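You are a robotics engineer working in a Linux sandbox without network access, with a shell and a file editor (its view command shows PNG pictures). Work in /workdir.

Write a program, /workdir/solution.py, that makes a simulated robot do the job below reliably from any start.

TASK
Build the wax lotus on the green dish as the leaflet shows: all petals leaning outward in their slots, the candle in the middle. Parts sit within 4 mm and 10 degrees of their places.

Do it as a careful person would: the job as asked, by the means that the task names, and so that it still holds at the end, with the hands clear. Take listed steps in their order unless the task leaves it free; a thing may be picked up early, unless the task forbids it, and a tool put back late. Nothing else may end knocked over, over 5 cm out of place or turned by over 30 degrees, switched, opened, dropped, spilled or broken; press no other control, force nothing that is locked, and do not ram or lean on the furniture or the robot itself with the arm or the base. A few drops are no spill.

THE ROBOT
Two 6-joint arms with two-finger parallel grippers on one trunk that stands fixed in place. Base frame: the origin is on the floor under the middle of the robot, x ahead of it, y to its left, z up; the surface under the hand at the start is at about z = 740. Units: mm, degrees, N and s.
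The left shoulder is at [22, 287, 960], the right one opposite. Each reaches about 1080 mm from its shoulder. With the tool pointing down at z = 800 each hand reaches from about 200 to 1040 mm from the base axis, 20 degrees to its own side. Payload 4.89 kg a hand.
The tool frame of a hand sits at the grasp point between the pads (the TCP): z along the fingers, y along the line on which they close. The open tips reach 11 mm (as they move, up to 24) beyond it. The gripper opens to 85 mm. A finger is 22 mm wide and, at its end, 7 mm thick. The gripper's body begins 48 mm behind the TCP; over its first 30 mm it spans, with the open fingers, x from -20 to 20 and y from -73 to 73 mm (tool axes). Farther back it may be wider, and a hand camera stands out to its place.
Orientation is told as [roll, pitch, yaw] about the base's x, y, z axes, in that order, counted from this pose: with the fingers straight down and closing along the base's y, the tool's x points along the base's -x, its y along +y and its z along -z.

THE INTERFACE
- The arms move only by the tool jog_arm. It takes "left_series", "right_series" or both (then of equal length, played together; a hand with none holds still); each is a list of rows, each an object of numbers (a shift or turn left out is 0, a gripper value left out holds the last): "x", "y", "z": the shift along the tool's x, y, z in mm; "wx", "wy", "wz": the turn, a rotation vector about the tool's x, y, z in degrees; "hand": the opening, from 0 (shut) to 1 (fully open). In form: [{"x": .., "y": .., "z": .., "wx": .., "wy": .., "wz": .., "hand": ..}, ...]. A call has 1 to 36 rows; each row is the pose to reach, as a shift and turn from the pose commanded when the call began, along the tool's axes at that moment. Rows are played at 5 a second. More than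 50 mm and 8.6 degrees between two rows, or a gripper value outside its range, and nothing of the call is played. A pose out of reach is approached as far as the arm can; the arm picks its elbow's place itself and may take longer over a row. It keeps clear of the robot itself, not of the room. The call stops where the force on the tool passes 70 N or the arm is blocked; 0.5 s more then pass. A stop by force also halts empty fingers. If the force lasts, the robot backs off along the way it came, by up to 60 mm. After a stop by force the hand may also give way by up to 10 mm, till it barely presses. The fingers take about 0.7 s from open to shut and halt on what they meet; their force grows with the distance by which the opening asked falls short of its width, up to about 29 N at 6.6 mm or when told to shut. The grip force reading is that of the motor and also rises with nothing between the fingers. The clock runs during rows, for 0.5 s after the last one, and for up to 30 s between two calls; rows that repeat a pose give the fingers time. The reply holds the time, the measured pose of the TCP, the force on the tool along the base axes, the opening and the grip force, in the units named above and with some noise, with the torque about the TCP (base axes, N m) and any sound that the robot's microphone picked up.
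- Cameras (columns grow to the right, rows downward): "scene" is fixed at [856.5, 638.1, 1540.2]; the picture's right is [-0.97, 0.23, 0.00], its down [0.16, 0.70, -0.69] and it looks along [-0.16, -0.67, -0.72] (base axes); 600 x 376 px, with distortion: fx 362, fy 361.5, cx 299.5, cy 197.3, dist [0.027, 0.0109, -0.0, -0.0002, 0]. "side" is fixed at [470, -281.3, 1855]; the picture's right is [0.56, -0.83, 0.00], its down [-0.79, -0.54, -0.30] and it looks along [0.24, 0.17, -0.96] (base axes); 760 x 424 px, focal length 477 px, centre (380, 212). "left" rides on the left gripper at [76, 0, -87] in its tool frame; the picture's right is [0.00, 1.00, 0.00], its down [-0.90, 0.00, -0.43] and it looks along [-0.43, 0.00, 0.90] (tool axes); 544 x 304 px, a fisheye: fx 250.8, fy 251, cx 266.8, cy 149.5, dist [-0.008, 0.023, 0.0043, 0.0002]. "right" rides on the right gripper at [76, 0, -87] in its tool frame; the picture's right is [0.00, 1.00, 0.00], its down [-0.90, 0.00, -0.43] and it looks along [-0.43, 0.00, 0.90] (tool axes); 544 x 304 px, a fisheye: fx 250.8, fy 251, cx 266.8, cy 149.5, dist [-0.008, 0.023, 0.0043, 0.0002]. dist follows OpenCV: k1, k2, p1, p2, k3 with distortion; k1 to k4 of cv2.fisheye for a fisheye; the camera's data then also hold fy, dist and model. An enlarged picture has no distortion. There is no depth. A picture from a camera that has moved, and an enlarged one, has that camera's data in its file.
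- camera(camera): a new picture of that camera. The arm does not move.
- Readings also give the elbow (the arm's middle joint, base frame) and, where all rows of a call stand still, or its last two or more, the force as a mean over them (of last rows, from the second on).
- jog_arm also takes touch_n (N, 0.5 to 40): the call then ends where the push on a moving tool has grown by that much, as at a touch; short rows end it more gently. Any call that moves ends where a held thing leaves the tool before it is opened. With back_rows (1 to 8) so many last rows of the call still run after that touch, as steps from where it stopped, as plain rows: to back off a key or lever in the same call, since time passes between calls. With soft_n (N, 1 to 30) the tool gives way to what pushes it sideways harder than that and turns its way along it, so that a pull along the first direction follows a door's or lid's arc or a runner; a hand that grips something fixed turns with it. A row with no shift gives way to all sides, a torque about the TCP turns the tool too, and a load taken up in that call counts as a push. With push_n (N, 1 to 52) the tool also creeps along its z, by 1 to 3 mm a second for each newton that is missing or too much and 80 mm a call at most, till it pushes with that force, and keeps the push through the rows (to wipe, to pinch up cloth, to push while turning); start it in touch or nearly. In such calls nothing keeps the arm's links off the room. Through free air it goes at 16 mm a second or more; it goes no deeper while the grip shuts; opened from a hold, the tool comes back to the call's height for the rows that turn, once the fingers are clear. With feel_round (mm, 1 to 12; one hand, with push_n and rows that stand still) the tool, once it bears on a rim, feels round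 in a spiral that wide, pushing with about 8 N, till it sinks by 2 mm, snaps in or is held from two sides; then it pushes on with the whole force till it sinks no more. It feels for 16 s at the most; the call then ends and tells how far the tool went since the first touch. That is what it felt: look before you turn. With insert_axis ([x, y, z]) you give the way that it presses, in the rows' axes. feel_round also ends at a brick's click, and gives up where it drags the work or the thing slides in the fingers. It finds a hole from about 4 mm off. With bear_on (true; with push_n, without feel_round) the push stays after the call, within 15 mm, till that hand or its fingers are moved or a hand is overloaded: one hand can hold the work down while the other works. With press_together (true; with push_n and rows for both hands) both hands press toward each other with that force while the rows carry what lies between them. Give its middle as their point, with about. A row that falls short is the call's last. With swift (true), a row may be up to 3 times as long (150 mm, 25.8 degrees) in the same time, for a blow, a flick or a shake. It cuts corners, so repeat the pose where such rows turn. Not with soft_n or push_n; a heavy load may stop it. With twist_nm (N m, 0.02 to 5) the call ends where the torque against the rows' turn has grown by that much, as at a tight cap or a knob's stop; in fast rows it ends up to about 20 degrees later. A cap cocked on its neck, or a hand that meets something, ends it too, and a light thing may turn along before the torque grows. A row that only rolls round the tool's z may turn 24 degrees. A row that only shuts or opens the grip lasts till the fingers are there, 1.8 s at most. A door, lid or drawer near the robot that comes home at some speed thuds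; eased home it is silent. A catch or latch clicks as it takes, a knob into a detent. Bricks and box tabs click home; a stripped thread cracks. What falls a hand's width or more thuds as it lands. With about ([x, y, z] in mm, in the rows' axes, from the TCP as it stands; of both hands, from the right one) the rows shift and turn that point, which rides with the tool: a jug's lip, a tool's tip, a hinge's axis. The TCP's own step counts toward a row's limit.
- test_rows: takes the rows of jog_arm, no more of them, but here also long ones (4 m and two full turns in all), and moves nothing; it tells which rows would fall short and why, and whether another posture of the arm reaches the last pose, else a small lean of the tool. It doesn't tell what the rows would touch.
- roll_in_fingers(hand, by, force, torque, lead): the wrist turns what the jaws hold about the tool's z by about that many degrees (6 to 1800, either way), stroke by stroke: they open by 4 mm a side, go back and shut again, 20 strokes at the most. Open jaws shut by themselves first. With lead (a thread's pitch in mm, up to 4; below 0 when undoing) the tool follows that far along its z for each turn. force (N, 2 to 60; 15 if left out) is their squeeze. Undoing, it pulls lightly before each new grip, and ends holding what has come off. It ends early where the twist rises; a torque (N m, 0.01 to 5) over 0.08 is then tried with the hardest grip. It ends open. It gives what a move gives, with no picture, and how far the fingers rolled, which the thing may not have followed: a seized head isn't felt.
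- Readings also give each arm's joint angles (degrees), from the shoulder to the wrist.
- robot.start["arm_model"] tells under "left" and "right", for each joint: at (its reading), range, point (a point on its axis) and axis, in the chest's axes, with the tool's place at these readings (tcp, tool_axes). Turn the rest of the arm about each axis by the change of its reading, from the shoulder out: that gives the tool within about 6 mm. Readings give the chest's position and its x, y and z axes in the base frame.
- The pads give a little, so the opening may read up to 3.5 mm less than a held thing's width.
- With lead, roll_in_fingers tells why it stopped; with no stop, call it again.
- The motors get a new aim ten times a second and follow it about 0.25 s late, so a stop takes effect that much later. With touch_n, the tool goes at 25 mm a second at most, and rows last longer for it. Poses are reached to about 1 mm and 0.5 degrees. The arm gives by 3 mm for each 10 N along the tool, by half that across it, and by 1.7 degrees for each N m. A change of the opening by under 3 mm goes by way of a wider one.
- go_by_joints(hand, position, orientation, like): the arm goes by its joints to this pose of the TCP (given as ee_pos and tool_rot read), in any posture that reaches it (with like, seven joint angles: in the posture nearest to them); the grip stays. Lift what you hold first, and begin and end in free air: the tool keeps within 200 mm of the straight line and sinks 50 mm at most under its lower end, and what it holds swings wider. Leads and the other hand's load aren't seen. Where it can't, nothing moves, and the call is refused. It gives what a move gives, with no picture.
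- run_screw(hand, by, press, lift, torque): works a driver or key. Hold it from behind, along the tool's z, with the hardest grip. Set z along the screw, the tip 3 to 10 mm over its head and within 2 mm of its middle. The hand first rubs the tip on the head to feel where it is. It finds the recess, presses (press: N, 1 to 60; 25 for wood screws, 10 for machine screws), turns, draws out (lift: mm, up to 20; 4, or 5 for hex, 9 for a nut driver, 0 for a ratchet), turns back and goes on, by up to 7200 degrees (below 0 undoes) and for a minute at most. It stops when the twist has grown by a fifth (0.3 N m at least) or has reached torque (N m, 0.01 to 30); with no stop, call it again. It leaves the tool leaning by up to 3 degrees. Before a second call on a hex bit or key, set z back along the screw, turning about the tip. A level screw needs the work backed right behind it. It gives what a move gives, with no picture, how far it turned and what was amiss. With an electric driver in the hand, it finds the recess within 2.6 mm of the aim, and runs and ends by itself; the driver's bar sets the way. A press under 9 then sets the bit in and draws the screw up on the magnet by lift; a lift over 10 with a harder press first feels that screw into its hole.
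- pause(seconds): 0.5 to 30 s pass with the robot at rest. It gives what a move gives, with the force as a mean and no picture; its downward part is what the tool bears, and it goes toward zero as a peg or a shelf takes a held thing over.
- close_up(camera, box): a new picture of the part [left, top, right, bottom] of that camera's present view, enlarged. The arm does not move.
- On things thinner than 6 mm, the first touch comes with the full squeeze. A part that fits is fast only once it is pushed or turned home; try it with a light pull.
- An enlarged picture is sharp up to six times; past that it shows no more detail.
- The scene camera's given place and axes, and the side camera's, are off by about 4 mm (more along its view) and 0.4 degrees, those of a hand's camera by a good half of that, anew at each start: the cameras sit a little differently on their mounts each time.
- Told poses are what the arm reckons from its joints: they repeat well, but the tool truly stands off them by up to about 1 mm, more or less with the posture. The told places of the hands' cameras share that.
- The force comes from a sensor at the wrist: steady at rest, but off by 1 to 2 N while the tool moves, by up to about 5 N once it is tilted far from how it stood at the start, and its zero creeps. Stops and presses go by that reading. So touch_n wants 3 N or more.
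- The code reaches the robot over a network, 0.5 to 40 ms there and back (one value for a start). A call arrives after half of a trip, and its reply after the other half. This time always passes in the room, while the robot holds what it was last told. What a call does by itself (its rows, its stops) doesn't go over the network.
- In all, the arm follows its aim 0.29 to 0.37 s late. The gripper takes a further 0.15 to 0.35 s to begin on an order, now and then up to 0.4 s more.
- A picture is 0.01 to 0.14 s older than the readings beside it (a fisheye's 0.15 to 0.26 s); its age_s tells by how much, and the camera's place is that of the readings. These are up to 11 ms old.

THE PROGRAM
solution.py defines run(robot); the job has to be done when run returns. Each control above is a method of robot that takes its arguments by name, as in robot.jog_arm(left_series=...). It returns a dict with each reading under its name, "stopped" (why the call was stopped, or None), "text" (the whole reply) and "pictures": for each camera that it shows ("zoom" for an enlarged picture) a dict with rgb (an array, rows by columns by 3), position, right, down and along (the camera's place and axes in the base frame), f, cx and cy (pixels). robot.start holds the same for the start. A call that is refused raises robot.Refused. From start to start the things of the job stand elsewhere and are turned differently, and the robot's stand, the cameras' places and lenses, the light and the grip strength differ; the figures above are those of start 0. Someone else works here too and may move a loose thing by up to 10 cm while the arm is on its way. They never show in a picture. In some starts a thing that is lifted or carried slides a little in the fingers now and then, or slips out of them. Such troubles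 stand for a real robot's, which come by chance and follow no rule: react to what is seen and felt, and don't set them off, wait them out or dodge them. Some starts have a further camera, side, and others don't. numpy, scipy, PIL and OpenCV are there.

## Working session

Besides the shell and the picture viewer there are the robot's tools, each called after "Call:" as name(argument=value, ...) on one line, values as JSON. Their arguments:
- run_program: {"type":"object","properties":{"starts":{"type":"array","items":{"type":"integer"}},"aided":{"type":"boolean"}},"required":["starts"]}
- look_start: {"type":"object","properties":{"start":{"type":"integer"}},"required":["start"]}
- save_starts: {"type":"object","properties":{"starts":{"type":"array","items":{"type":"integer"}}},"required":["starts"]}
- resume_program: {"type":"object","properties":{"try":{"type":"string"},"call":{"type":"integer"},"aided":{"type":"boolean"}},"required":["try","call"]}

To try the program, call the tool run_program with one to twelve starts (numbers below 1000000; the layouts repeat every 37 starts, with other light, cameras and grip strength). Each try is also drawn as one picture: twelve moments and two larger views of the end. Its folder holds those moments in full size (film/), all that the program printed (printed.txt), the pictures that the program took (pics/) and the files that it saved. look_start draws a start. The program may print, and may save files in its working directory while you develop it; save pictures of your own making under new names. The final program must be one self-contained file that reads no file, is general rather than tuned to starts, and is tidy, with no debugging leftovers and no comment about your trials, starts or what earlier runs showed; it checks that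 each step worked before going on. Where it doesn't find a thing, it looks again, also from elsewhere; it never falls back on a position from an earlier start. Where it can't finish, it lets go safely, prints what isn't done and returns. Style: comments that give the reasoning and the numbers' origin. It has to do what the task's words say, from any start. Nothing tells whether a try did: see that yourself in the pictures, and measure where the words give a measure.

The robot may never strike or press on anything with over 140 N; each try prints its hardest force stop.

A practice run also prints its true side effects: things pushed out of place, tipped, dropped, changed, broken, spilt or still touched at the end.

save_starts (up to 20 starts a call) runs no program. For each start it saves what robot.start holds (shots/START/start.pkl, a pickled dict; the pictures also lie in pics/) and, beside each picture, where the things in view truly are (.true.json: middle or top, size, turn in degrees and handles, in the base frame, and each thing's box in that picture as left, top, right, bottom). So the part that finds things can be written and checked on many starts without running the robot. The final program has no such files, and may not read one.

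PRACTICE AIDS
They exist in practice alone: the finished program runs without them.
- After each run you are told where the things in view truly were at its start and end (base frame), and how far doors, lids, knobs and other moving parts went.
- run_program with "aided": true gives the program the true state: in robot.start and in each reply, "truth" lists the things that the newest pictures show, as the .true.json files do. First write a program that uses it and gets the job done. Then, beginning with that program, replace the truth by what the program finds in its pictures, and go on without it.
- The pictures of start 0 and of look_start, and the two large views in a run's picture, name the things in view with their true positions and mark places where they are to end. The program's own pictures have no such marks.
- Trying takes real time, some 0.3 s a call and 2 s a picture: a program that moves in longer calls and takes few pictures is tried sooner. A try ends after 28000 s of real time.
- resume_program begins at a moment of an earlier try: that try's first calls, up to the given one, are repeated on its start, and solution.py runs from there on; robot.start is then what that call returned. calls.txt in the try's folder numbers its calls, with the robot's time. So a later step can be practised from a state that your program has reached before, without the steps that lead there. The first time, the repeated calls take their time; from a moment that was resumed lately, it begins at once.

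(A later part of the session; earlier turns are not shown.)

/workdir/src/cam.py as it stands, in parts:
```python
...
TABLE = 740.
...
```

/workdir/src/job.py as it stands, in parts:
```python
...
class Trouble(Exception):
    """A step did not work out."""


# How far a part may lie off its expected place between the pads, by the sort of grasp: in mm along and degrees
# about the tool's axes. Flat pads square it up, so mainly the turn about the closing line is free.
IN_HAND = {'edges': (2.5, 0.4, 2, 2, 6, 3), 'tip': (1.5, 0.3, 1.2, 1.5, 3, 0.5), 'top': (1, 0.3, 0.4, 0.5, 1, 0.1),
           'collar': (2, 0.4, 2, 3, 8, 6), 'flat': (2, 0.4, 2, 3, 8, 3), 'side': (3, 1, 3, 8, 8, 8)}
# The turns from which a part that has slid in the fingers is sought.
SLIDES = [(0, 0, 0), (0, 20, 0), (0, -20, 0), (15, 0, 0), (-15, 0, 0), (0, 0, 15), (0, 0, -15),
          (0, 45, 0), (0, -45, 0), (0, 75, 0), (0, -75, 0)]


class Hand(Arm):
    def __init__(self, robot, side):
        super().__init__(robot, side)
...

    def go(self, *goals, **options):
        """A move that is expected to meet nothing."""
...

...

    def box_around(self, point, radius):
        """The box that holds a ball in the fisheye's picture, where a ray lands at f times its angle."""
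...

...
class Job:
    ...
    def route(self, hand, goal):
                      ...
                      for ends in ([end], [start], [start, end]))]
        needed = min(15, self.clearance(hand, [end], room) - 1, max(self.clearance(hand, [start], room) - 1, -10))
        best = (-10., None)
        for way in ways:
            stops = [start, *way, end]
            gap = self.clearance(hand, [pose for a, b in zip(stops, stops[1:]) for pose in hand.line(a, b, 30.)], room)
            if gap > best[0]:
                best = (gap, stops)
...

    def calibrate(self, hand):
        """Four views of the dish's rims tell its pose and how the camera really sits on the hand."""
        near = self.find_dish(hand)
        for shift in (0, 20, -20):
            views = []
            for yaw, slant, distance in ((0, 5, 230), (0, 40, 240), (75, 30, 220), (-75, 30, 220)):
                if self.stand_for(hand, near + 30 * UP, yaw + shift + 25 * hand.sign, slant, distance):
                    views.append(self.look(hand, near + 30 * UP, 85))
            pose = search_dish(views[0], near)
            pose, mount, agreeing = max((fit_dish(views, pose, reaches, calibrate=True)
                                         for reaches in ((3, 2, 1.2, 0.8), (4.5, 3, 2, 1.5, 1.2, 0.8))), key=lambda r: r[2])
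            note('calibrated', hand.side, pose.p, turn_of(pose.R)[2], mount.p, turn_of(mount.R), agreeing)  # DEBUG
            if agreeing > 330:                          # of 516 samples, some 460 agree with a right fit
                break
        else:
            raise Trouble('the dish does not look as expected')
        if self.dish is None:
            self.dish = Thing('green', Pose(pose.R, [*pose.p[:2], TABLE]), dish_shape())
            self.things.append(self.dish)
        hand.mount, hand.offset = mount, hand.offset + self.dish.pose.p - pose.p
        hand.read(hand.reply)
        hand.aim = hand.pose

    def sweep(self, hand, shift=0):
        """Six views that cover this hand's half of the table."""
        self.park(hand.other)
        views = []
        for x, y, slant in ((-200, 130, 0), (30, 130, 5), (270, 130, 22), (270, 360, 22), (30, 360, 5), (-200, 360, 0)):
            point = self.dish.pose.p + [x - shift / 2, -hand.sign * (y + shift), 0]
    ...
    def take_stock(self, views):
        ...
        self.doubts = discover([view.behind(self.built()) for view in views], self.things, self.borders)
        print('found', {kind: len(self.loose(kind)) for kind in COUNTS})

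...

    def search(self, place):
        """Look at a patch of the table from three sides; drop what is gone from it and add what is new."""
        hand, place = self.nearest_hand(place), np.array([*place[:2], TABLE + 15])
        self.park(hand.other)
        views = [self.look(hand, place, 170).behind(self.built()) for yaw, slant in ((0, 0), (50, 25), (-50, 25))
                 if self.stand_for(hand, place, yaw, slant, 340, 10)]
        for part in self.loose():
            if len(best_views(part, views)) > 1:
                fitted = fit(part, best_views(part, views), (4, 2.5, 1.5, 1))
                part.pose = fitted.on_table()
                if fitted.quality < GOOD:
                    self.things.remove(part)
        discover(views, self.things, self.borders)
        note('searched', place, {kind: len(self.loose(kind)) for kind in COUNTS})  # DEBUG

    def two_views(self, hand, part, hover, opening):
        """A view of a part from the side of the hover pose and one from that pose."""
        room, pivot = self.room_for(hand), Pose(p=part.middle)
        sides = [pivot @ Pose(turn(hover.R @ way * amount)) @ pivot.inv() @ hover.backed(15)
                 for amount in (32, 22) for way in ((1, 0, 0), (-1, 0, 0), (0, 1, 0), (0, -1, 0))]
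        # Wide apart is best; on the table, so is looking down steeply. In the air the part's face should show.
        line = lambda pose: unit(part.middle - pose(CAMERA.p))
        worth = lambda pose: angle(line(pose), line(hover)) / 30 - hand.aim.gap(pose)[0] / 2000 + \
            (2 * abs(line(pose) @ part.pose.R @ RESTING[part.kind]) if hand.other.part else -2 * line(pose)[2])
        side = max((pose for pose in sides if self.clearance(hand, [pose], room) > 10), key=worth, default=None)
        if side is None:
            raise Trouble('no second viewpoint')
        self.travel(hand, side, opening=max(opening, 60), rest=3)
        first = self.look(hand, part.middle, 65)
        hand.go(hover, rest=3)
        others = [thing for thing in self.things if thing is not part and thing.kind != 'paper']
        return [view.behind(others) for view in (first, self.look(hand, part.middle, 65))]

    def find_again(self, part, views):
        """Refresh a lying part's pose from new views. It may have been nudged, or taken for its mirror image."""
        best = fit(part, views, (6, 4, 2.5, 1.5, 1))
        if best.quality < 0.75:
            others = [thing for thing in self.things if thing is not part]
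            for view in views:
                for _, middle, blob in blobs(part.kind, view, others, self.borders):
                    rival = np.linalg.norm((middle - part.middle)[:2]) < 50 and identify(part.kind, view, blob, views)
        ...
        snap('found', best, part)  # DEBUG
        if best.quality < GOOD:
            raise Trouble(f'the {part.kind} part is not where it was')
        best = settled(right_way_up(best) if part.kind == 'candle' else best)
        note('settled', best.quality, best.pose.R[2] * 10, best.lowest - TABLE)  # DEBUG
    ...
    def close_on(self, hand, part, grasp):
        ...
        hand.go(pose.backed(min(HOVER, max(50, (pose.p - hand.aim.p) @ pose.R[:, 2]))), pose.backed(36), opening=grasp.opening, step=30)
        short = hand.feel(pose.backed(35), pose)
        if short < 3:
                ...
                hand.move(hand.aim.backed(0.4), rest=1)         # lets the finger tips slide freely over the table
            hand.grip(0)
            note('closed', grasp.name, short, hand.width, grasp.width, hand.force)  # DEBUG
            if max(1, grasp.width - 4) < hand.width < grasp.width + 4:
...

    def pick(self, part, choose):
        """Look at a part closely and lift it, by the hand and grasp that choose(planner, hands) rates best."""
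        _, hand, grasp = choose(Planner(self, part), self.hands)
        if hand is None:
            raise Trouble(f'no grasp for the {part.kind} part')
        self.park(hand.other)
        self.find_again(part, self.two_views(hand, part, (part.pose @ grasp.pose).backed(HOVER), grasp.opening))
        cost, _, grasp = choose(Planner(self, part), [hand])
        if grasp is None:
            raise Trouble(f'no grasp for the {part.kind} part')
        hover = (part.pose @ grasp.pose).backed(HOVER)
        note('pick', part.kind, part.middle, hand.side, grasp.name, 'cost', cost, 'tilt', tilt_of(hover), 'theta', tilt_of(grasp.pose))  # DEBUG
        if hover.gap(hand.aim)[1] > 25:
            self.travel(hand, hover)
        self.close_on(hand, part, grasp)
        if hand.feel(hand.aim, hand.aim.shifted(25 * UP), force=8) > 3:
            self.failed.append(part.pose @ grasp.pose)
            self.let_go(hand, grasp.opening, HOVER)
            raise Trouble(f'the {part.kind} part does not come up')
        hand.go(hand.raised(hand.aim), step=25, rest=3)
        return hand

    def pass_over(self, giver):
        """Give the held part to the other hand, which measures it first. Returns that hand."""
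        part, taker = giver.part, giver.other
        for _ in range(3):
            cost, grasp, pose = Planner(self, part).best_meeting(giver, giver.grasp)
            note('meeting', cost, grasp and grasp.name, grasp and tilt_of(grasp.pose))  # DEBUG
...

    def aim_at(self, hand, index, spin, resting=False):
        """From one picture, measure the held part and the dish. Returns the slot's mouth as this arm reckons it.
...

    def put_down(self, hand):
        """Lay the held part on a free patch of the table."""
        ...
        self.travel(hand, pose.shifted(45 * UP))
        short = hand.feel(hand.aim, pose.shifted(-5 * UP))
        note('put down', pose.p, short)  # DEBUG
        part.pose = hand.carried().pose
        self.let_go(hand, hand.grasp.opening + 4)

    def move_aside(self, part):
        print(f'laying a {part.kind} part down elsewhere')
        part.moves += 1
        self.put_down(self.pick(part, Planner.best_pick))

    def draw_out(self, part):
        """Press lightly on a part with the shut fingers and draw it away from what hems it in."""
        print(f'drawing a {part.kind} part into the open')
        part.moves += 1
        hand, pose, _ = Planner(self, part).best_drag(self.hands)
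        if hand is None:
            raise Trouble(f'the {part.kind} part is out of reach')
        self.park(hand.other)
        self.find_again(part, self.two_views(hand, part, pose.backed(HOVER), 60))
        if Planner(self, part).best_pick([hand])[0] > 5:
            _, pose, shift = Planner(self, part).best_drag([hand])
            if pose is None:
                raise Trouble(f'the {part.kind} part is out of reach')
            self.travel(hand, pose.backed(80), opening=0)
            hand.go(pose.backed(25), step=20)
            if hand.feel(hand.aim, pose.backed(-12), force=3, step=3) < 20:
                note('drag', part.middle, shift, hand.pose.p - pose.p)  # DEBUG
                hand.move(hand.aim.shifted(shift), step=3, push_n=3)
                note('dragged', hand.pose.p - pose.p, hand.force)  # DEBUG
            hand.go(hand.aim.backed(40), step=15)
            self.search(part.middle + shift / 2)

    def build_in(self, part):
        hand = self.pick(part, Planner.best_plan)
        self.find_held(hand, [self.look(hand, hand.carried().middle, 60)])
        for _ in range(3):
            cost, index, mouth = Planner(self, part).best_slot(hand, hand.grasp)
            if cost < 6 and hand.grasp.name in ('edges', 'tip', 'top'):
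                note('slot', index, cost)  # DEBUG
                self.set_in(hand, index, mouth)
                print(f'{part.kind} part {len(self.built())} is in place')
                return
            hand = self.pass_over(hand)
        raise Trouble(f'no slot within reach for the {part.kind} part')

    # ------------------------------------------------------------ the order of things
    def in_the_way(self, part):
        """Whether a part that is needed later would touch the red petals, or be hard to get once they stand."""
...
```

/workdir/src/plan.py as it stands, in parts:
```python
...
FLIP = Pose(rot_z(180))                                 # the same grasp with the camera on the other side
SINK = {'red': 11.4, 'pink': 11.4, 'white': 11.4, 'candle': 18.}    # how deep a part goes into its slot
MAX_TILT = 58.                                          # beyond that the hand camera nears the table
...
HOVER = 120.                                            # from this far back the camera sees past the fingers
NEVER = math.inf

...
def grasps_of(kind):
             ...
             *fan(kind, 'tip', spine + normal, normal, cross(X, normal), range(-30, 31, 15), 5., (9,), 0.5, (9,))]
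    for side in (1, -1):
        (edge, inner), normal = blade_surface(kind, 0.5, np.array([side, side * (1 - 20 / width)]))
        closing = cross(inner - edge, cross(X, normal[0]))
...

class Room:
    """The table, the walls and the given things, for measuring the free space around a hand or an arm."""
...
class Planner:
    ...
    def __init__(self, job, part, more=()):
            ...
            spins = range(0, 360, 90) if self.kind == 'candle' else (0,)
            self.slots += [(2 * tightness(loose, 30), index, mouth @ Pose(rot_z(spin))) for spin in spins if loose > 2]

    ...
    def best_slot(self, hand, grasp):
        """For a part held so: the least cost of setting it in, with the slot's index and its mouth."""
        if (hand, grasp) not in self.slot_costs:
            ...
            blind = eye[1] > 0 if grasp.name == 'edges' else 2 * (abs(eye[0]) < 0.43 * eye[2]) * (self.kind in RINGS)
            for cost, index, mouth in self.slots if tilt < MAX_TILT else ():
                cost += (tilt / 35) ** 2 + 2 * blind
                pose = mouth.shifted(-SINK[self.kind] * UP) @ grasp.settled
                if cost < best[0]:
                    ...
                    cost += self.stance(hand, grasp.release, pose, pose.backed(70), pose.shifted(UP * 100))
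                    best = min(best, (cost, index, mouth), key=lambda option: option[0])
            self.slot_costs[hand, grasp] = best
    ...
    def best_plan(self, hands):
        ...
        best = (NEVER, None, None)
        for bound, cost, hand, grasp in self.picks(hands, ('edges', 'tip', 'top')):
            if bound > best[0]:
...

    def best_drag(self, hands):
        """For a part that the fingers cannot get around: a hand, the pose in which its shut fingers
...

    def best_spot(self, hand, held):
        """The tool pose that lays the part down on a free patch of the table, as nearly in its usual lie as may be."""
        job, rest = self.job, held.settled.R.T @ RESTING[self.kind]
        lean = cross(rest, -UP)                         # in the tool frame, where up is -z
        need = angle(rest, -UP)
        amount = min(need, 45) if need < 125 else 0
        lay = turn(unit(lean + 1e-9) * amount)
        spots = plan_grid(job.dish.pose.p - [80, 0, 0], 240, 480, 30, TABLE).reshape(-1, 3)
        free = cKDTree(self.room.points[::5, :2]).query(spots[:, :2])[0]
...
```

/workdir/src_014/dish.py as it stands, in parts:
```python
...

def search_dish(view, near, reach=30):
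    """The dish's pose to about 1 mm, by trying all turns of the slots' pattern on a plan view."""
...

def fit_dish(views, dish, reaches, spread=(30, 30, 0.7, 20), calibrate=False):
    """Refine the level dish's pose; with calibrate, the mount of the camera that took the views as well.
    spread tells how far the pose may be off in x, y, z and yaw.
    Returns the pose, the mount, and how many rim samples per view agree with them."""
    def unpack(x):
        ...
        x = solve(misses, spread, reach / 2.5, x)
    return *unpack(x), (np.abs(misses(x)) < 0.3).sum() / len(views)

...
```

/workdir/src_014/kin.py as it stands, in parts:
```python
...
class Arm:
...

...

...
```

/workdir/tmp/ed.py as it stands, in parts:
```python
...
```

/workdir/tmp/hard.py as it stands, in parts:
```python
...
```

```bash
cd /workdir/tmp; cat > e1.py <<'E'
from ed import *
between('dish','def search_dish','def fit_dish','''def search_dish(view, near, reach=30, petals=()):
    """The dish's pose to about 1 mm, by trying all turns of its pattern on plan views.

    petals are those that stand in it, with their poses in its own frame."""
    shade = np.log(view.colours()[..., 1] + 0.1)
    detail = np.tanh(6 * (shade - blur(shade, 2 * view.scale(near)))) * view.share('green')
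    # A layer is an image, points of about one height, and their weights: 1 mm onto a rim is light, 1 mm off it dark.
    rings = [RIM_POINTS[:, 2] == height for height in np.unique(RIM_POINTS[:, 2])]
    layers = [(detail, np.r_[(RIM_POINTS - RIM_OUTWARD)[ring], (RIM_POINTS + RIM_OUTWARD)[ring]],
               np.repeat([1, -1], ring.sum())) for ring in rings]
    for kind in {petal.kind for petal in petals} & set(RINGS):
        points = np.concatenate([petal.pose(petal.shape.few) for petal in petals if petal.kind == kind])
        layers.append((view.share(kind), points, 0.3))
    half = int(max(np.hypot(*points[:, :2].T).max() for _, points, _ in layers)) + 2
    plans = [view.sample(image, view.project(plan_grid(near, half + reach, half + reach, 1, TABLE + points[:, 2].mean())))
             for image, points, _ in layers]
    best = (-np.inf, None)
    for yaw in np.arange(-180, 180, 1.5):
        total = 0
        for plan, (_, points, weights) in zip(plans, layers):
            pattern, at = np.zeros((2 * half + 1,) * 2, np.float32), np.int32(points @ rot_z(yaw).T + half + 0.5)
            np.add.at(pattern, (at[:, 1], at[:, 0]), weights)
            total = total + cv2.matchTemplate(plan, pattern, cv2.TM_CCORR)
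        _, score, _, (u, v) = cv2.minMaxLoc(total)
        if score > best[0]:
            best = (score, Pose(rot_z(yaw), [near[0] + u - reach, near[1] + v - reach, TABLE]))
    return best[1]


''')
sub('dish','''Returns the pose, the mount, and how many rim samples per view agree with them."""''','''Returns the pose, the mount, and how many rim samples agree with them and how many are shown."""''')
sub('dish','''    return *unpack(x), (np.abs(misses(x)) < 0.3).sum() / len(views)''','''    pose, mount = unpack(x)
    return pose, mount, (abs(misses(x)) < 0.3).sum(), sum(view.shows(pose(RIM_POINTS), 4).sum() for view in views)''')
between('kin','    def eased','    def line','''    def eased(self, pose, about=None):
        """The pose, leaning outward (about the TCP, or a point) as far as it takes to reach it: a degree gains 4 mm."""
        pivot = Pose(p=pose.p if about is None else about)
        for _ in range(5):
            centre, normal, axis = self.wrist_axes(pose.p, pose.R[:, 2])
            way = centre - WRIST * axis - self.base
            excess = np.linalg.norm(way - (way @ normal) * normal) - (SPAN - 0.3)
            if excess < 0.2:
                break
            pose = pivot @ Pose(turn(-normal * min(excess / 4, 6))) @ pivot.inv() @ pose
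        return pose

''')
sub('plan',"""    for side in (1, -1):
        (edge, inner)""","""    # From the tab's end to the tip is 68 to 82 mm, which the fingers just span.
    tip = blade_surface(kind, 1., 0.)[0]
    span = np.ptp(SHAPES[kind].vertices @ unit(tip))
    middle = tip / 2 + unit(tip) * (np.linalg.norm(tip) - span) / 2 + 0.5 * RESTING[kind]
    found += fan(kind, 'ends', middle, tip, cross(tip, X), around, span, (min(4.5, 42.5 - span / 2),), 1, (1.6, 3, 6), (-5, 0, 5))
    for side in (1, -1):
        (edge, inner)""")
sub('plan',"SINK = {'red': 11.4, 'pink': 11.4, 'white': 11.4, 'candle': 18.}","SINK = {'red': 11.4, 'pink': 11.4, 'white': 11.4, 'candle': 18.3}")
sub('plan',"NEVER = math.inf","PUSH = 50.                                              # that much of a push makes room for a finger\nNEVER = math.inf")
between('plan','    def best_drag','    def best_spot','''    def best_push(self, hands):
        """For a part that the fingers cannot get around: a hand, a pose of its shut fingers
        beside the part, and the shift with which they push it into the open."""
        cloud, middle, options = self.part.cloud, self.part.middle, []
        for bearing in range(0, 360, 15):
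            way, across = rot_z(bearing).T[:2]
            blocked = sum(tightness(self.room.part_gap(cloud + way * PUSH * share), 25) for share in (0.15, 0.3, 0.6, 1))
            blocked += 5 * (inside(self.job.borders, cloud + way * PUSH).min() < 50)
            for rise, aside in itertools.product((0.6, 4, 8, 13), (0, -8, 8, -16, 16)):
                height = max(TABLE, self.part.lowest) + rise
                met = cloud[(abs((cloud - middle) @ across - aside) < 4) & (cloud[:, 2] > height + 2)]
                if len(met):
                    options.append((blocked + abs(aside) / 10 + rise / 8, np.r_[met[np.argmin(met @ way), :2], height], way))
        best = (NEVER, None, None, None)
        for cost, point, way in sorted(options, key=lambda option: option[0]):
            for yaw in range(0, 180, 30) if cost < best[0] else ():
                ready = lambda back: Pose(rot_z(yaw) @ DOWN, point - way * back).backed(tip_reach(0))
                back = next((back for back in range(9, 30, 2) if box_gap(ready(back).inv()(cloud), *hand_boxes(0)) > 2.5), 0)
                gap = back and min(self.room.finger_gap(ready(at), 0) for at in range(back, -int(PUSH), -8))
                for hand, flip in itertools.product(hands, (Pose(), FLIP)) if gap > 0.5 else ():
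                    pose, shift = hand.eased(ready(back) @ flip, point - way * back), way * (PUSH + back - 10)
                    stance = self.stance(hand, 0, pose, pose.shifted(shift), pose.backed(HOVER))
                    total = cost + tightness(gap, 5) + stance + abs(hand.roll(pose) - hand.roll(hand.aim)) / 300
                    best = min(best, (total, hand, pose, shift), key=lambda option: option[0])
        return best[1:]

''')
between('plan',"        job, rest = self.job, held.settled","        spots = plan_grid","""        job, rest = self.job, held.settled.R.T @ RESTING[self.kind]
        # The tool leans about its closing line only, so that no finger gets under the part.
        lean = math.degrees(math.atan2(rest[0], -rest[2])) if abs(rest[1]) < 0.8 else 0
        lay = rot_y(np.clip(lean, -45, 45) if abs(lean) < 125 else 0)
""")
E
python e1.py; cd ..; cat > tmp/t2.py <<'E'
from rl import *
for kind in BLADES:
    G=[x for x in grasps_of(kind) if x.name=='ends'];print(kind,len(G),sum(x.fits for x in G),G[0].width,G[0].opening,[ (np.round(x.cost,1)) for x in G[:9]])
    x=min((x for x in G),key=lambda x:x.pose.R[:,2]@RESTING[kind]+x.cost*.001);V=x.pose.inv()(SHAPES[kind].vertices);print(V.min(0),V.max(0),tip_reach(x.width),x.fits)
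job=world(0);p=job.loose('red')[1];P=Planner(job,p)
for gr in grasps_of('red'):
  if gr.name=='edges' and abs(tilt_of(gr.pose)-20)<1 and gr.cost<.1:
    pose=P.best_spot(job.hands[0],gr);print('lie',(pose@gr.settled.inv()).R[2]@RESTING['red'],tilt_of(pose))
E
python tmp/t2.py; (python tmp/hard.py 0 1 3 6 7 9 > tmp/h1.txt &  python tmp/hard.py 11 14 16 17 19 > tmp/h2.txt; wait); cat tmp/h1.txt tmp/h2.txt
```

```text
red 324 324 82.01678712712673 85 [np.float64(4.6), np.float64(4.4), np.float64(4.6), np.float64(3.5), np.float64(3.3), np.float64(3.5), np.float64(2.2), np.float64(2.1), np.float64(2.2)]
[-24.9 -40.6 -12.4] [24.9 41.5  8. ] 12.213562565659045 True
pink 324 324 78.23714068142534 85 [np.float64(3.6), np.float64(3.5), np.float64(3.6), np.float64(2.5), np.float64(2.4), np.float64(2.5), np.float64(1.3), np.float64(1.1), np.float64(1.3)]
[-21.9 -38.9  -5.2] [21.9 39.4 10. ] 13.593208626080514 True
white 324 324 68.04281831427566 77 [np.float64(3.6), np.float64(3.4), np.float64(3.6), np.float64(2.5), np.float64(2.3), np.float64(2.5), np.float64(1.2), np.float64(1.1), np.float64(1.2)]
[-15.9 -34.    4. ] [15.9 34.1 13.5] 16.77253553576467 True
lie 0.9542403285162768 44.999999999999986
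lie 1.0 22.400000000000002
0 7 
1 6 18:white cinf None at[ 899. -322.] up0.93
3 3 
6 4 
7 3 
9 4 9:pink c5.3 side at[ 714. -255.] up0.89 | 17:white cinf None at[ 610. -129.] up1.00
11 12 15:white c5.7 collar at[ 782. -130.] up1.00
14 5 
16 4 16:white c5.5 ends at[ 750. -303.] up1.00
17 5 3:red cinf None at[888. 248.] up0.95 | 15:white c5.2 collar at[ 860. -120.] up0.99 | 17:white c6.3 collar at[ 900. -160.] up0.93
19 4 8:pink c5.3 collar at[ 677. -433.] up0.82 | 16:white c8.5 collar at[ 922. -184.] up1.00
```

```bash
cd /workdir/tmp; cat > e2.py <<'E'
from ed import *
sub('plan',"1, (1.6, 3, 6), (-5, 0, 5))","1, (1.6, 2.2, 5), (-5, 0, 5))")
sub('job',"'side': (3, 1, 3, 8, 8, 8)}","'side': (3, 1, 3, 8, 8, 8),\n           'ends': (2, 0.4, 2, 4, 12, 3)}")
sub('job',"          (0, 45, 0), (0, -45, 0), (0, 75, 0), (0, -75, 0)]\n","""          (0, 45, 0), (0, -45, 0), (0, 75, 0), (0, -75, 0)]
# A slot tapers for 4 mm and then leaves about 1.2 mm and 4 degrees of play each way. Where a tab
# sticks, it is tried anew by one such step: mm across, mm outward, degrees of twist.
PECKS = np.array([(0, 0, 0), (0, 1, 0), (0, -1, 0), (1.2, 0, 0), (-1.2, 0, 0), (0, 0, 3.5), (0, 0, -3.5)])
""")
between('job','    def go(self','    def box_around','''    def check_load(self, why):
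        if self.part and (self.width < 1 or 'left the tool' in (why or '')):
            raise Trouble(f'the {self.part.kind} part has left the fingers')

    def go(self, *goals, **options):
        """A move that is expected to meet nothing."""
        why = self.move(*goals, **options)
        self.check_load(why)
        if why:
            raise Trouble(why)

    def feel(self, goal, force=4, step=4):
        """Move slowly until something is touched. Returns how far short of the goal that was."""
        way = unit(goal.p - self.aim.p + 1e-9)
        self.check_load(self.move(goal, step=step, rest=1, touch_n=force))
        return (goal.p - self.pose.p) @ way

    def descend(self, pose, shut):
        """Feel forward to a pose at which the fingers are to shut so far. Tells whether nothing was in the way."""
        if finger_tips(pose, round(self.opening), shut) > TABLE + 1.5:
            short = self.feel(pose)
            if short > 0.7:
                self.move(self.aim.backed(0.4), rest=1)
            return short < 3
        # The finger tips are to end just over the table, so they feel for it, down to 2.5 mm under its expected height.
        steep, over = -pose.R[2, 2], finger_tips(pose, round(self.opening)) - TABLE
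        higher = self.feel(pose.backed(-(over + 2.5) / steep)) * steep - 2.5
        note('table', higher)  # DEBUG
        if higher < 2.2:
            self.go(pose.shifted(UP * higher), rest=1)
        return higher < 2.2

''')
sub('job',"""            gap = self.clearance(hand, [pose for a, b in zip(stops, stops[1:]) for pose in hand.line(a, b, 30.)], room)
""","""            poses = [pose for a, b in zip(stops, stops[1:]) for pose in hand.line(a, b, 30.)]
            # An arm that stands too near to something may leave by any way that makes it no worse.
            poses = itertools.dropwhile(lambda pose: first - 1 <= self.clearance(hand, [pose], room) < -9, poses)
            gap = self.clearance(hand, poses, room)
""")
sub('job',"""        needed = min(15, self.clearance(hand, [end], room) - 1, max(self.clearance(hand, [start], room) - 1, -10))
""","""        first, last = (self.clearance(hand, [pose], room) for pose in (start, end))
        needed = min(15, last - 1, max(first - 1, -10))
""")
between('job','    def calibrate','    def sweep','''    def calibrate(self, hand):
        """Four views of the dish's rims tell its pose and how the camera really sits on the hand."""
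        self.park(hand.other)
        for shift in (0, 20, -20):
            near = self.find_dish(hand)
            middle = near + 30 * UP
            views = [self.look(hand, middle, 85) for yaw, slant, distance in ((0, 5, 230), (0, 40, 240), (75, 30, 220), (-75, 30, 220))
                     if self.stand_for(hand, middle, yaw + shift + 25 * hand.sign, slant, distance)]
            pose = search_dish(views[0], near)
            pose, mount, agreeing, shown = max((fit_dish(views, pose, reaches, calibrate=True) for reaches in
                                                ((3, 2, 1.2, 0.8), (4.5, 3, 2, 1.5, 1.2, 0.8))), key=lambda result: result[2])
            note('calibrated', hand.side, pose.p, turn_of(pose.R)[2], mount.p, turn_of(mount.R), agreeing, shown)  # DEBUG
            if agreeing > 0.65 * shown:                 # nine in ten agree with a right fit
                break
        else:
            raise Trouble('the dish does not look as expected')
        # The two arms differ by up to 3 mm on where the dish is. More than that means that it has been moved.
        moved = self.dish is not None and self.dish.pose.gap(pose)[0] > 6
        if self.dish is None or moved:
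            self.dish = Thing('green', Pose(pose.R, [*pose.p[:2], TABLE]), dish_shape())
            self.things = [self.dish]
        hand.mount, hand.offset = mount, hand.offset + self.dish.pose.p - pose.p
        hand.read(hand.reply)
        hand.aim = hand.pose
        if moved:
            self.calibrate(hand.other)

''')
between('job','    def search(self','    def two_views','''    def search(self, place):
        """Look at a patch of the table from three sides; drop what is gone from it and add what is new."""
        hand, place = self.nearest_hand(place), np.array([*place[:2], TABLE + 15])
        self.park(hand.other)
        views = [self.look(hand, place, 170).behind(self.built()) for yaw, slant in ((0, 0), (50, 25), (-50, 25))
                 if self.stand_for(hand, place, yaw, slant, 340, 10)]
        for part in self.loose():
            if len(best_views(part, views)) > 1:
                fitted = settled(fit(part, best_views(part, views), (4, 2.5, 1.5, 1)))
                part.pose = fitted.on_table()
                if fitted.quality < GOOD:
                    self.things.remove(part)
        self.doubts += discover(views, self.things, self.borders)
        self.note_seated()
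        note('searched', place, {kind: len(self.loose(kind)) for kind in COUNTS})  # DEBUG

    def note_seated(self):
        """A part that is found standing in a free slot counts as built in."""
        for part in self.loose():
            for index, mouth in self.free_slots(part.kind):
                if in_place(part, seated(part.kind, mouth)):
                    part.pose, part.slot = seated(part.kind, mouth), index

    def move_dish(self, pose):
        """Note that the dish, with all that stands in it, is at this pose."""
        change = Pose(pose.R, [*pose.p[:2], TABLE]) @ self.dish.pose.inv()
        for thing in [self.dish] + self.built():
            thing.pose = change @ thing.pose

    def dish_is_there(self, views):
        """Whether the views show the flower about where it was. If it has crept a little, that is noted."""
        pose, _, agreeing, shown = fit_dish(views, self.dish.pose, (4.5, 3, 2, 1.2, 0.8), (3, 3, 0.7, 2))
        # With a right fit 40 to 90 % of the shown rims agree, fewer the more petals shade them; else 25 % at most.
        rims = agreeing > 0.33 * shown + 10
        if rims and (pose.gap(self.dish.pose)[0] > 1.5 or pose.gap(self.dish.pose)[1] > 1):
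            self.move_dish(pose)
        petals = [agreement(part, views) for part in self.built() if max(part.shown(view) for view in views) > 0.4]
        note('flower', agreeing, shown, np.median(petals + [0]), pose.p - self.dish.pose.p)  # DEBUG
        return rims or shown < 60 or np.median(petals + [0]) > 0.4

    def sits_well(self, part, views):
        """Whether the views show a built part where it belongs, if they show that place at all."""
        place = part.at(part.pose)
        place.colour = 'pale' if part.kind == 'white' else part.kind
        views = [view.behind([thing for thing in self.built() if thing is not part] + [self.dish]) for view in views]
        found = fit(place, views, (3, 2, 1.2), (1.5, 1.5, 1.5, 5, 5, 5), place.pose.R, place.pose(6 * UP))
        snap('seated', found, place)  # DEBUG
        return found.quality > 0.45 and in_place(found, place.pose)

    def inspect(self):
        """Look at the flower from three sides; seek it if it has been moved. Tells whether all is in place.

        A part that is not counts as loose again."""
        hand, near = min(self.hands, key=lambda hand: hand.aim.gap(self.dish.pose)[0]), self.dish.pose.p
        self.park(hand.other)
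        for bearing in np.array([25, 0, 50, 25]) * hand.sign:
            middle = self.dish.pose.p + 60 * UP
            views = [self.look(hand, middle, 130).behind(self.built()) for yaw, slant in ((0, 0), (70, 30), (-70, 30))
                     if self.stand_for(hand, middle, bearing + yaw, slant, 290, 10)]
            if self.dish_is_there(views):
                break
            if self.stand_for(hand, near, bearing, 0, 440, 13):
                petals = [part.at(self.dish.pose.inv() @ part.pose) for part in self.built()]
                self.move_dish(search_dish(self.look(hand, near, 230), near, 110, petals))
        else:
            raise Trouble('the dish was not found again')
        wrong = [part for part in self.built() if not self.sits_well(part, views)]
        for part in wrong:
            print(f'a {part.kind} part is not in its place')
            part.slot = None
        if wrong:
            self.search(self.dish.pose.p)
        return not wrong

''')
sub('job',"""        if best.quality < GOOD:
            raise Trouble(f'the {part.kind} part is not where it was')""","""        if best.quality < GOOD:
            self.things.remove(part)
            raise Trouble(f'the {part.kind} part is not where it was')""")
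between('job','        short = hand.feel(pose.backed(35), pose)','            hand.grip(0)','''        if hand.descend(pose, grasp.width):
''')
sub('job',"note('closed', grasp.name, short, hand.width","note('closed', grasp.name, hand.pose.gap(pose)[0], hand.width")
between('job','    def pick(self','    def pass_over','''    def pick(self, part, choose):
        """Look at a part closely and lift it, by the hand and grasp that choose(planner, hands) rates best.

        Returns that hand, or None if the close look shows that it cannot be done."""
        _, hand, grasp = choose(Planner(self, part), self.hands)
        if hand:
            self.park(hand.other)
            self.find_again(part, self.two_views(hand, part, (part.pose @ grasp.pose).backed(HOVER), grasp.opening))
            cost, hand, grasp = choose(Planner(self, part), [hand])
        if not hand:
            part.moves += 1
            return None
        hover = (part.pose @ grasp.pose).backed(HOVER)
        note('pick', part.kind, part.middle, hand.side, grasp.name, 'cost', cost, 'tilt', tilt_of(hover), 'theta', tilt_of(grasp.pose))  # DEBUG
        if hover.gap(hand.aim)[1] > 25:
            self.travel(hand, hover)
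        self.close_on(hand, part, grasp)
        part.slot = None
        if hand.feel(hand.aim.shifted(25 * UP), force=8) > 3:
            self.failed.append(part.pose @ grasp.pose)
            self.let_go(hand, grasp.opening, HOVER)
            raise Trouble(f'the {part.kind} part does not come up')
        hand.go(hand.raised(hand.aim), step=25, rest=3)
        self.find_held(hand, [self.look(hand, hand.carried().middle, 60)])
        return hand

''')
between('job','    def aim_at','    def put_down','''    def aim_at(self, hand, index):
        """From one picture, measure the held part and the dish. Returns the slot's mouth as this arm reckons it."""
        view = self.look(hand, hand.carried().pose([0, 0, 15]), 70)
        dish, _, agreeing, shown = fit_dish([view.behind(self.built() + [hand.carried()])], self.dish.pose,
                                            (2.5, 1.5, 0.8), (1.2, 1.2, 0.7, 0.3))
        note('dish', dish.p - self.dish.pose.p, agreeing, shown)  # DEBUG
        self.find_held(hand, [view.behind(self.built() + [self.dish])], tuple(0.6 * v for v in IN_HAND[hand.grasp.name]))
        return mouths_of(hand.part.kind, dish)[index]

    def set_in(self, hand, index, spin):
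        """Set the held part, turned by spin, into a slot and let go. Tells False if it has slid in the fingers instead."""
        part, planned, sink = hand.part, hand.grasp.settled, SINK[hand.part.kind]
        mouth = mouths_of(part.kind, self.dish.pose)[index]
        # A petal that is held by its edges pivots inward under a push, so it does better to meet the outer rim.
        bias = 0.6 * (hand.grasp.name == 'edges')
        slid = lambda: hand.grasp.settled.gap(planned)[1] > 7
        tab = lambda: mouth.inv()(hand.carried().pose.p)

        def at(height, x=0., y=0., twist=0.):
            goal = mouth @ Pose(rot_z(spin + twist), [x, y + bias, height])
            return hand.eased(goal @ hand.grasp.settled, goal.p)

        self.travel(hand, hand.raised(at(30)), rest=3)
        view = self.look(hand, (hand.carried().middle + self.dish.pose.p + 40 * UP) / 2, 105)
        if not self.dish_is_there([view.behind(self.built() + [hand.carried()])]):
            raise Trouble('the dish is not where it was')
        self.find_held(hand, [view.behind(self.built() + [self.dish])], tuple(0.6 * v for v in IN_HAND[hand.grasp.name]))
        mouth = mouths_of(part.kind, self.dish.pose)[index]
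        for pecks in (PECKS[:5], PECKS, 2 * PECKS):
            if not slid():
                if hand.feel(at(25), force=6, step=5) > 3:
                    raise Trouble('something lies over the slot')
                hand.go(at(25), rest=2)
                mouth = self.aim_at(hand, index)
                note('aim', tab(), turn_of((mouth.inv() @ hand.carried().pose).R))  # DEBUG
            if slid():
                hand.go(hand.raised(hand.aim), step=10)
                return False
            hand.go(at(20), rest=0)
            hand.feel(at(4))
            for peck in pecks:
                # 5 N is safely under the 8 N at which a red petal pivots between the pads.
                hand.go(at(tab()[2] + 2), at(tab()[2] + 2, *peck), rest=0) if peck.any() else None
                hand.feel(at(-sink - 3, *peck), force=5, step=2)
                note('down', *peck[:2], -tab()[2], peck[2], hand.force)  # DEBUG
                if tab()[2] < 3.5 - sink:
                    mouth = self.aim_at(hand, index)
                    note('in', tab(), turn_of((mouth.inv() @ hand.carried().pose).R))  # DEBUG
                    break
            if tab()[2] < 4 - sink and math.hypot(*tab()[:2]) < 4.5:
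                self.let_go(hand, hand.grasp.release)
                part.pose, part.slot = seated(part.kind, mouths_of(part.kind, self.dish.pose)[index]), index
                return True
            hand.go(hand.aim.shifted(UP * (20 - tab()[2])), step=5, rest=0)
        raise Trouble(f'the {part.kind} part does not go into its slot')

''')
sub('job',"short = hand.feel(hand.aim, pose.shifted(-5 * UP))","short = hand.feel(pose.shifted(-5 * UP))")
sub('job',"        self.let_go(hand, hand.grasp.opening + 4)\n","        self.let_go(hand, min(85, hand.grasp.opening + (4 if hand.grasp.name == 'edges' else 25)))\n")
between('job','    def move_aside','    # ------------------------------------------------------------ the order','''    def move_aside(self, part):
        print(f'laying a {part.kind} part down elsewhere')
        hand = self.pick(part, Planner.best_pick)
        if hand:
            part.moves += 1
            self.put_down(hand)
            self.search(part.middle)

    def nudge(self, part):
        """Push a part away from what hems it in, with the shut fingers."""
        print(f'pushing a {part.kind} part into the open')
        part.moves += 1
        hand, pose, _ = Planner(self, part).best_push(self.hands)
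        if hand:
            self.park(hand.other)
            self.find_again(part, self.two_views(hand, part, Pose(pose.R, part.middle).backed(HOVER), 60))
            hand, pose, shift = Planner(self, part).best_push([hand])
        if not hand:
            raise Trouble(f'the {part.kind} part is out of reach')
        self.travel(hand, pose.backed(40), opening=0)
        note('push', part.middle, pose.p, shift)  # DEBUG
        if hand.descend(pose, 0):
            short = hand.feel(hand.aim.shifted(shift))
            note('pushed', short, hand.force)  # DEBUG
        hand.go(hand.aim.shifted(UP - 2 * unit(shift)), hand.aim.shifted(40 * UP - 2 * unit(shift)), step=15)
        self.search(part.middle + shift / 2)

    def build_in(self, part):
        hand = self.pick(part, Planner.best_plan)
        if not hand:
            return
        for _ in range(4):
            planner = Planner(self, part)
            cost, index, spin = planner.best_slot(hand, hand.grasp)
            if cost > 6 and planner.best_meeting(hand, hand.grasp)[0] < cost:
                hand = self.pass_over(hand)
            elif cost == NEVER:
                break
            else:
                note('slot', index, cost)  # DEBUG
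                if self.set_in(hand, index, spin):
                    if self.sits_well(part, [self.look(hand, part.middle, 65)]) or self.inspect():
                        print(f'{part.kind} part {len(self.built())} is in place')
                    return
        part.moves += 1
        raise Trouble(f'no slot within reach for the {part.kind} part')

''')
between('job','    def in_the_way',None,'''    def from_dish(self, point):
        return np.linalg.norm((point - self.dish.pose.p)[:2])

    def in_the_way(self, part):
        """Whether a part that is needed later would touch the red petals, or be hard to get once they stand."""
        ring = [Thing('red', seated('red', mouth)) for _, mouth in self.free_slots('red')]
        if not ring or part.kind == 'red' or part.moves > 2 or self.from_dish(part.middle) > 210:
            return False
        room = Room(ring, self.borders)
        return room.part_gap(part.cloud) < 8 or room.covers(part) or \\
            Planner(self, part, ring).best_pick(self.hands)[0] > Planner(self, part).best_pick(self.hands)[0] + 1

    def next_move(self, kind):
        """What to do next towards this kind: a method, and the part to apply it to. Parts near the dish go first.

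        The more often a part has been handled in vain, the more risk is accepted."""
        options = []
        for part in sorted(self.loose(), key=lambda part: self.from_dish(part.middle)):
            urgent = self.from_dish(part.middle) < DISH_RADIUS + 10 or self.in_the_way(part)
            if urgent or part.kind == kind:
                planner = Planner(self, part)
                method, rate, limit = (self.build_in, planner.best_plan, 7.5) if part.kind == kind else \\
                    (self.move_aside, planner.best_pick, 5.5)
                cost = rate(self.hands)[0] + 5 * planner.room.covers(part) - 2 * part.moves
                if cost < limit:
                    return method, part
                options = [(cost, part)] + options * (not urgent)
                if urgent:
                    break
        # Only hard cases are left. Lay the part down anew, or first take away what lies next to it, or push it.
        part = min(options, key=lambda option: option[0])[1]
        room = Room([part], self.borders)
        for other in sorted(self.loose(), key=lambda other: (other is not part, room.part_gap(other.cloud))):
            if room.part_gap(other.cloud) < 20 and (other is part or other.moves < 3):
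                planner = Planner(self, other)
                if planner.best_pick(self.hands)[0] + 5 * planner.room.covers(other) - 2 * part.moves < 5.5:
                    return self.move_aside, other
        return self.nudge, part

    def empty_hands(self):
        """Lay down what the hands still hold and park them. Returns the places where parts may now lie."""
        places = []
        for hand in sorted(self.hands, key=lambda hand: hand.part is not None):
            if hand.part:
                hand.grip(0)
                if hand.width > 1:
                    hand.go(hand.raised(hand.aim), step=8)
                    self.put_down(hand)
                else:
                    self.things.remove(hand.part)
                    hand.part = None
                places.append(hand.pose.p)
            self.park(hand)
        return places

    def survey(self, shift):
        self.inspect()
        self.take_stock([view for hand in self.hands for view in self.sweep(hand, shift)])

    def recover(self, place, streak):
        """After a trouble, look anew where things may have changed; if troubles follow each other, everywhere."""
        places = [hand.pose.p for hand in self.hands if hand.part]
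        at_dish = any(self.from_dish(point) < 170 for point in places)
        places = self.empty_hands() or [place]
        if streak % 3 == 0:
            self.survey((40, -40)[streak % 2])
        elif at_dish:
            self.inspect()
        for point in places:
            self.search(point)

    def look_for(self, kind, attempt):
        """Look for missing parts: where something unexplained was seen, and then over the whole table again."""
        doubts = [place for seen, place in self.doubts if seen == kind] + [self.dish.pose.p] * (attempt > 1)
        while doubts and not self.loose(kind):
            place = doubts.pop()
            doubts = [other for other in doubts if np.linalg.norm(other - place) > 80]
            self.search(place)
        if self.free_slots(kind) and not self.loose(kind):
            self.survey((0, 40, -40)[attempt % 3])

    def build(self):
        views = []
        for hand in self.hands:
            self.calibrate(hand)
            views += self.sweep(hand)
        self.take_stock(views)
        streak, searches, place = 0, 0, self.dish.pose.p
        for _ in range(90):                             # 20 steps do it where nothing is in the way
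            try:
                if streak:
                    self.recover(place, streak)
                kind = next((kind for kind in COUNTS if self.free_slots(kind)), None)
                if kind is None:
                    if self.inspect():
                        return
                elif self.loose(kind):
                    method, part = self.next_move(kind)
                    place = part.middle
                    method(part)
                elif (searches := searches + 1) < 8:
                    self.look_for(kind, searches)
                else:
                    raise Lost(f'a {kind} part is nowhere to be found')
                streak = 0
            except (Trouble, self.robot.Refused) as trouble:
                print('trouble:', str(trouble)[:120])
                streak += 1
                if streak > 10:
                    break
        raise Lost('too many steps have failed')

    def finish(self):
        """Leave the hands empty and clear of the work. If no free patch can be reached, a part is set down on the spot."""
        for attempt in range(2):
            try:
                return self.empty_hands()
            except (Trouble, self.robot.Refused):
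                for hand in self.hands:
                    if hand.part:
                        hand.move(hand.aim.shifted(UP * (TABLE - hand.carried().lowest)), step=4, touch_n=4)
                        hand.grip(min(85, hand.width + 15))
                        hand.part = None
                    hand.move(hand.raised(hand.aim), step=15)


def run(robot):
    job = Job(robot)
    try:
        job.build()
        print('the lotus is built')
    except (Trouble, Lost, robot.Refused) as reason:
        missing = {kind: len(job.free_slots(kind)) for kind in COUNTS} if job.dish else COUNTS
        print(f'not done ({reason}); parts missing from the dish: {missing}')
    finally:
        job.finish()
''')
sub('job','''    """A step did not work out."""
''','''    """A step did not work out."""


class Lost(Exception):
    """The job cannot be finished."""
''')
sub('job',"""        print('found', {kind""","""        self.note_seated()
        print('found', {kind""")
sub('plan',"class Room:",'''def in_place(part, pose):
    """Whether a part stands at a pose, within the task's 4 mm and 10 degrees less a margin. A candle may be spun."""
    off, turned = part.pose.gap(pose)
    return off < 3.5 and (turned if part.kind in RINGS else angle(part.pose.R[:, 2], pose.R[:, 2])) < 9


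class Room:''')
sub('plan',"self.slots += [(2 * tightness(loose, 30), index, mouth @ Pose(rot_z(spin))) for spin in spins if loose > 2]","self.slots += [(2 * tightness(loose, 30), index, spin, mouth) for spin in spins if loose > 2]")
sub('plan',"with the slot's index and its mouth.","with the slot's index and the part's spin in it.")
sub('plan',"            for cost, index, mouth in self.slots if tilt < MAX_TILT else ():","            for cost, index, spin, mouth in self.slots if tilt < MAX_TILT and grasp.name in SETTING else ():")
sub('plan',"pose = mouth.shifted(-SINK[self.kind] * UP) @ grasp.settled","pose = mouth @ Pose(rot_z(spin), -SINK[self.kind] * UP) @ grasp.settled")
sub('plan',"best = min(best, (cost, index, mouth), key","best = min(best, (cost, index, spin), key")
sub('plan',"self.picks(hands, ('edges', 'tip', 'top'))","self.picks(hands, SETTING)")
sub('plan',"NEVER = math.inf\n","SETTING = ('edges', 'tip', 'top')                       # the grasps that leave the tab free\nNEVER = math.inf\n")
sub('job',"""                hand.go(at(tab()[2] + 2), at(tab()[2] + 2, *peck), rest=0) if peck.any() else None
""","")
sub('job',"""                # 5 N is safely""","""                if peck.any():
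                    hand.go(hand.aim.shifted(2 * UP), at(tab()[2] + 2, *peck), rest=0)
                # 5 N is safely""")
E
python e2.py; cd ..; sed -i 's/if m==job.draw_out/if m==job.nudge/; s/P.best_drag/P.best_push/; s/part.pose,part.slot=seated(kind,mouth),i/part.pose,part.slot=seated(kind,mouths_of(kind,job.dish.pose)[i]),i/' tmp/simplan.py; (timeout 280 python -u tmp/simplan.py 1 9 14 16 > tmp/h1.txt 2>&1 &  timeout 280 python -u tmp/simplan.py 17 19 7 11 > tmp/h2.txt 2>&1; wait); cat tmp/h1.txt tmp/h2.txt
```

```text
1 185 [aside w collar 2.3 (1s)]|rR edges 0.8/0.3|rR edges 1.1/0.3 (12s)|rL edges 0.8/0.3 (9s)|rL edges 0.0/0.0 (8s)|rL edges 3.1/2.3 (12s)|rL edges 1.2/0.3 (8s)|rL edges 1.6/0.6 (9s)|[aside r side 2.5 (8s)]|rL ends>edges 7.1/0.8 (11s)|pL edges 2.2/1.3 (5s)|pR collar>edges 5.7/0.7|pL edges 3.1/1.9 (4s)|pR edges>tip 4.4/1.2 (9s)|pR edges>tip 4.9/1.2 (5s)|[aside p edges 0.4 (10s)]|pR edges 3.0/1.0|wR edges 2.3/0.7|wR collar>edges 6.9/0.7 (4s)|wL edges>tip 4.0/0.1 (3s)|[aside w edges 3.2 (2s)]|wR collar>tip 5.6/0.1 (3s)|[DRAG w [ 899.2 -322.3  746.3] [ 55.1 -14.8   0. ] (0s)]|wR collar>tip 5.9/0.1|cR top 0.4/0.2
17 195 [aside p collar 2.3 (1s)]|[aside w collar 2.3 (1s)]|rL edges 0.1/0.0|rL edges 0.8/0.3 (4s)|rL edges 0.9/0.3 (4s)|rL edges 0.9/0.3 (4s)|rL edges 1.7/0.6 (5s)|rL edges 1.7/1.0 (5s)|rL edges 3.5/2.9 (6s)|[DRAG r [887.9 247.7 758.9] [ 49.4 -28.5   0. ] (4s)]|rL edges 3.5/2.6 (3s)|pL edges 1.7/1.3 (3s)|pL edges 1.8/1.3|pR edges 1.8/0.7|pR edges 3.4/0.4 (7s)|pL edges>tip 4.2/1.2 (6s)|[aside p collar 4.5 (1s)]|pR edges>tip 4.4/1.4 (6s)|wL edges>tip 4.0/0.1 (4s)|wR edges>tip 5.0/0.1 (4s)|[aside w collar 4.7 (3s)]|wL edges>tip 4.0/0.1 (3s)|[aside w collar 5.3 (3s)]|wR edges>tip 4.0/0.1|[DRAG w [ 899.7 -160.5  755.1] [ 29.5 -51.1   0. ] (1s)]|[aside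 w edges 0.3 (6s)]|wR edges>tip 4.0/0.1 (4s)|cL top 0.4/0.2
```

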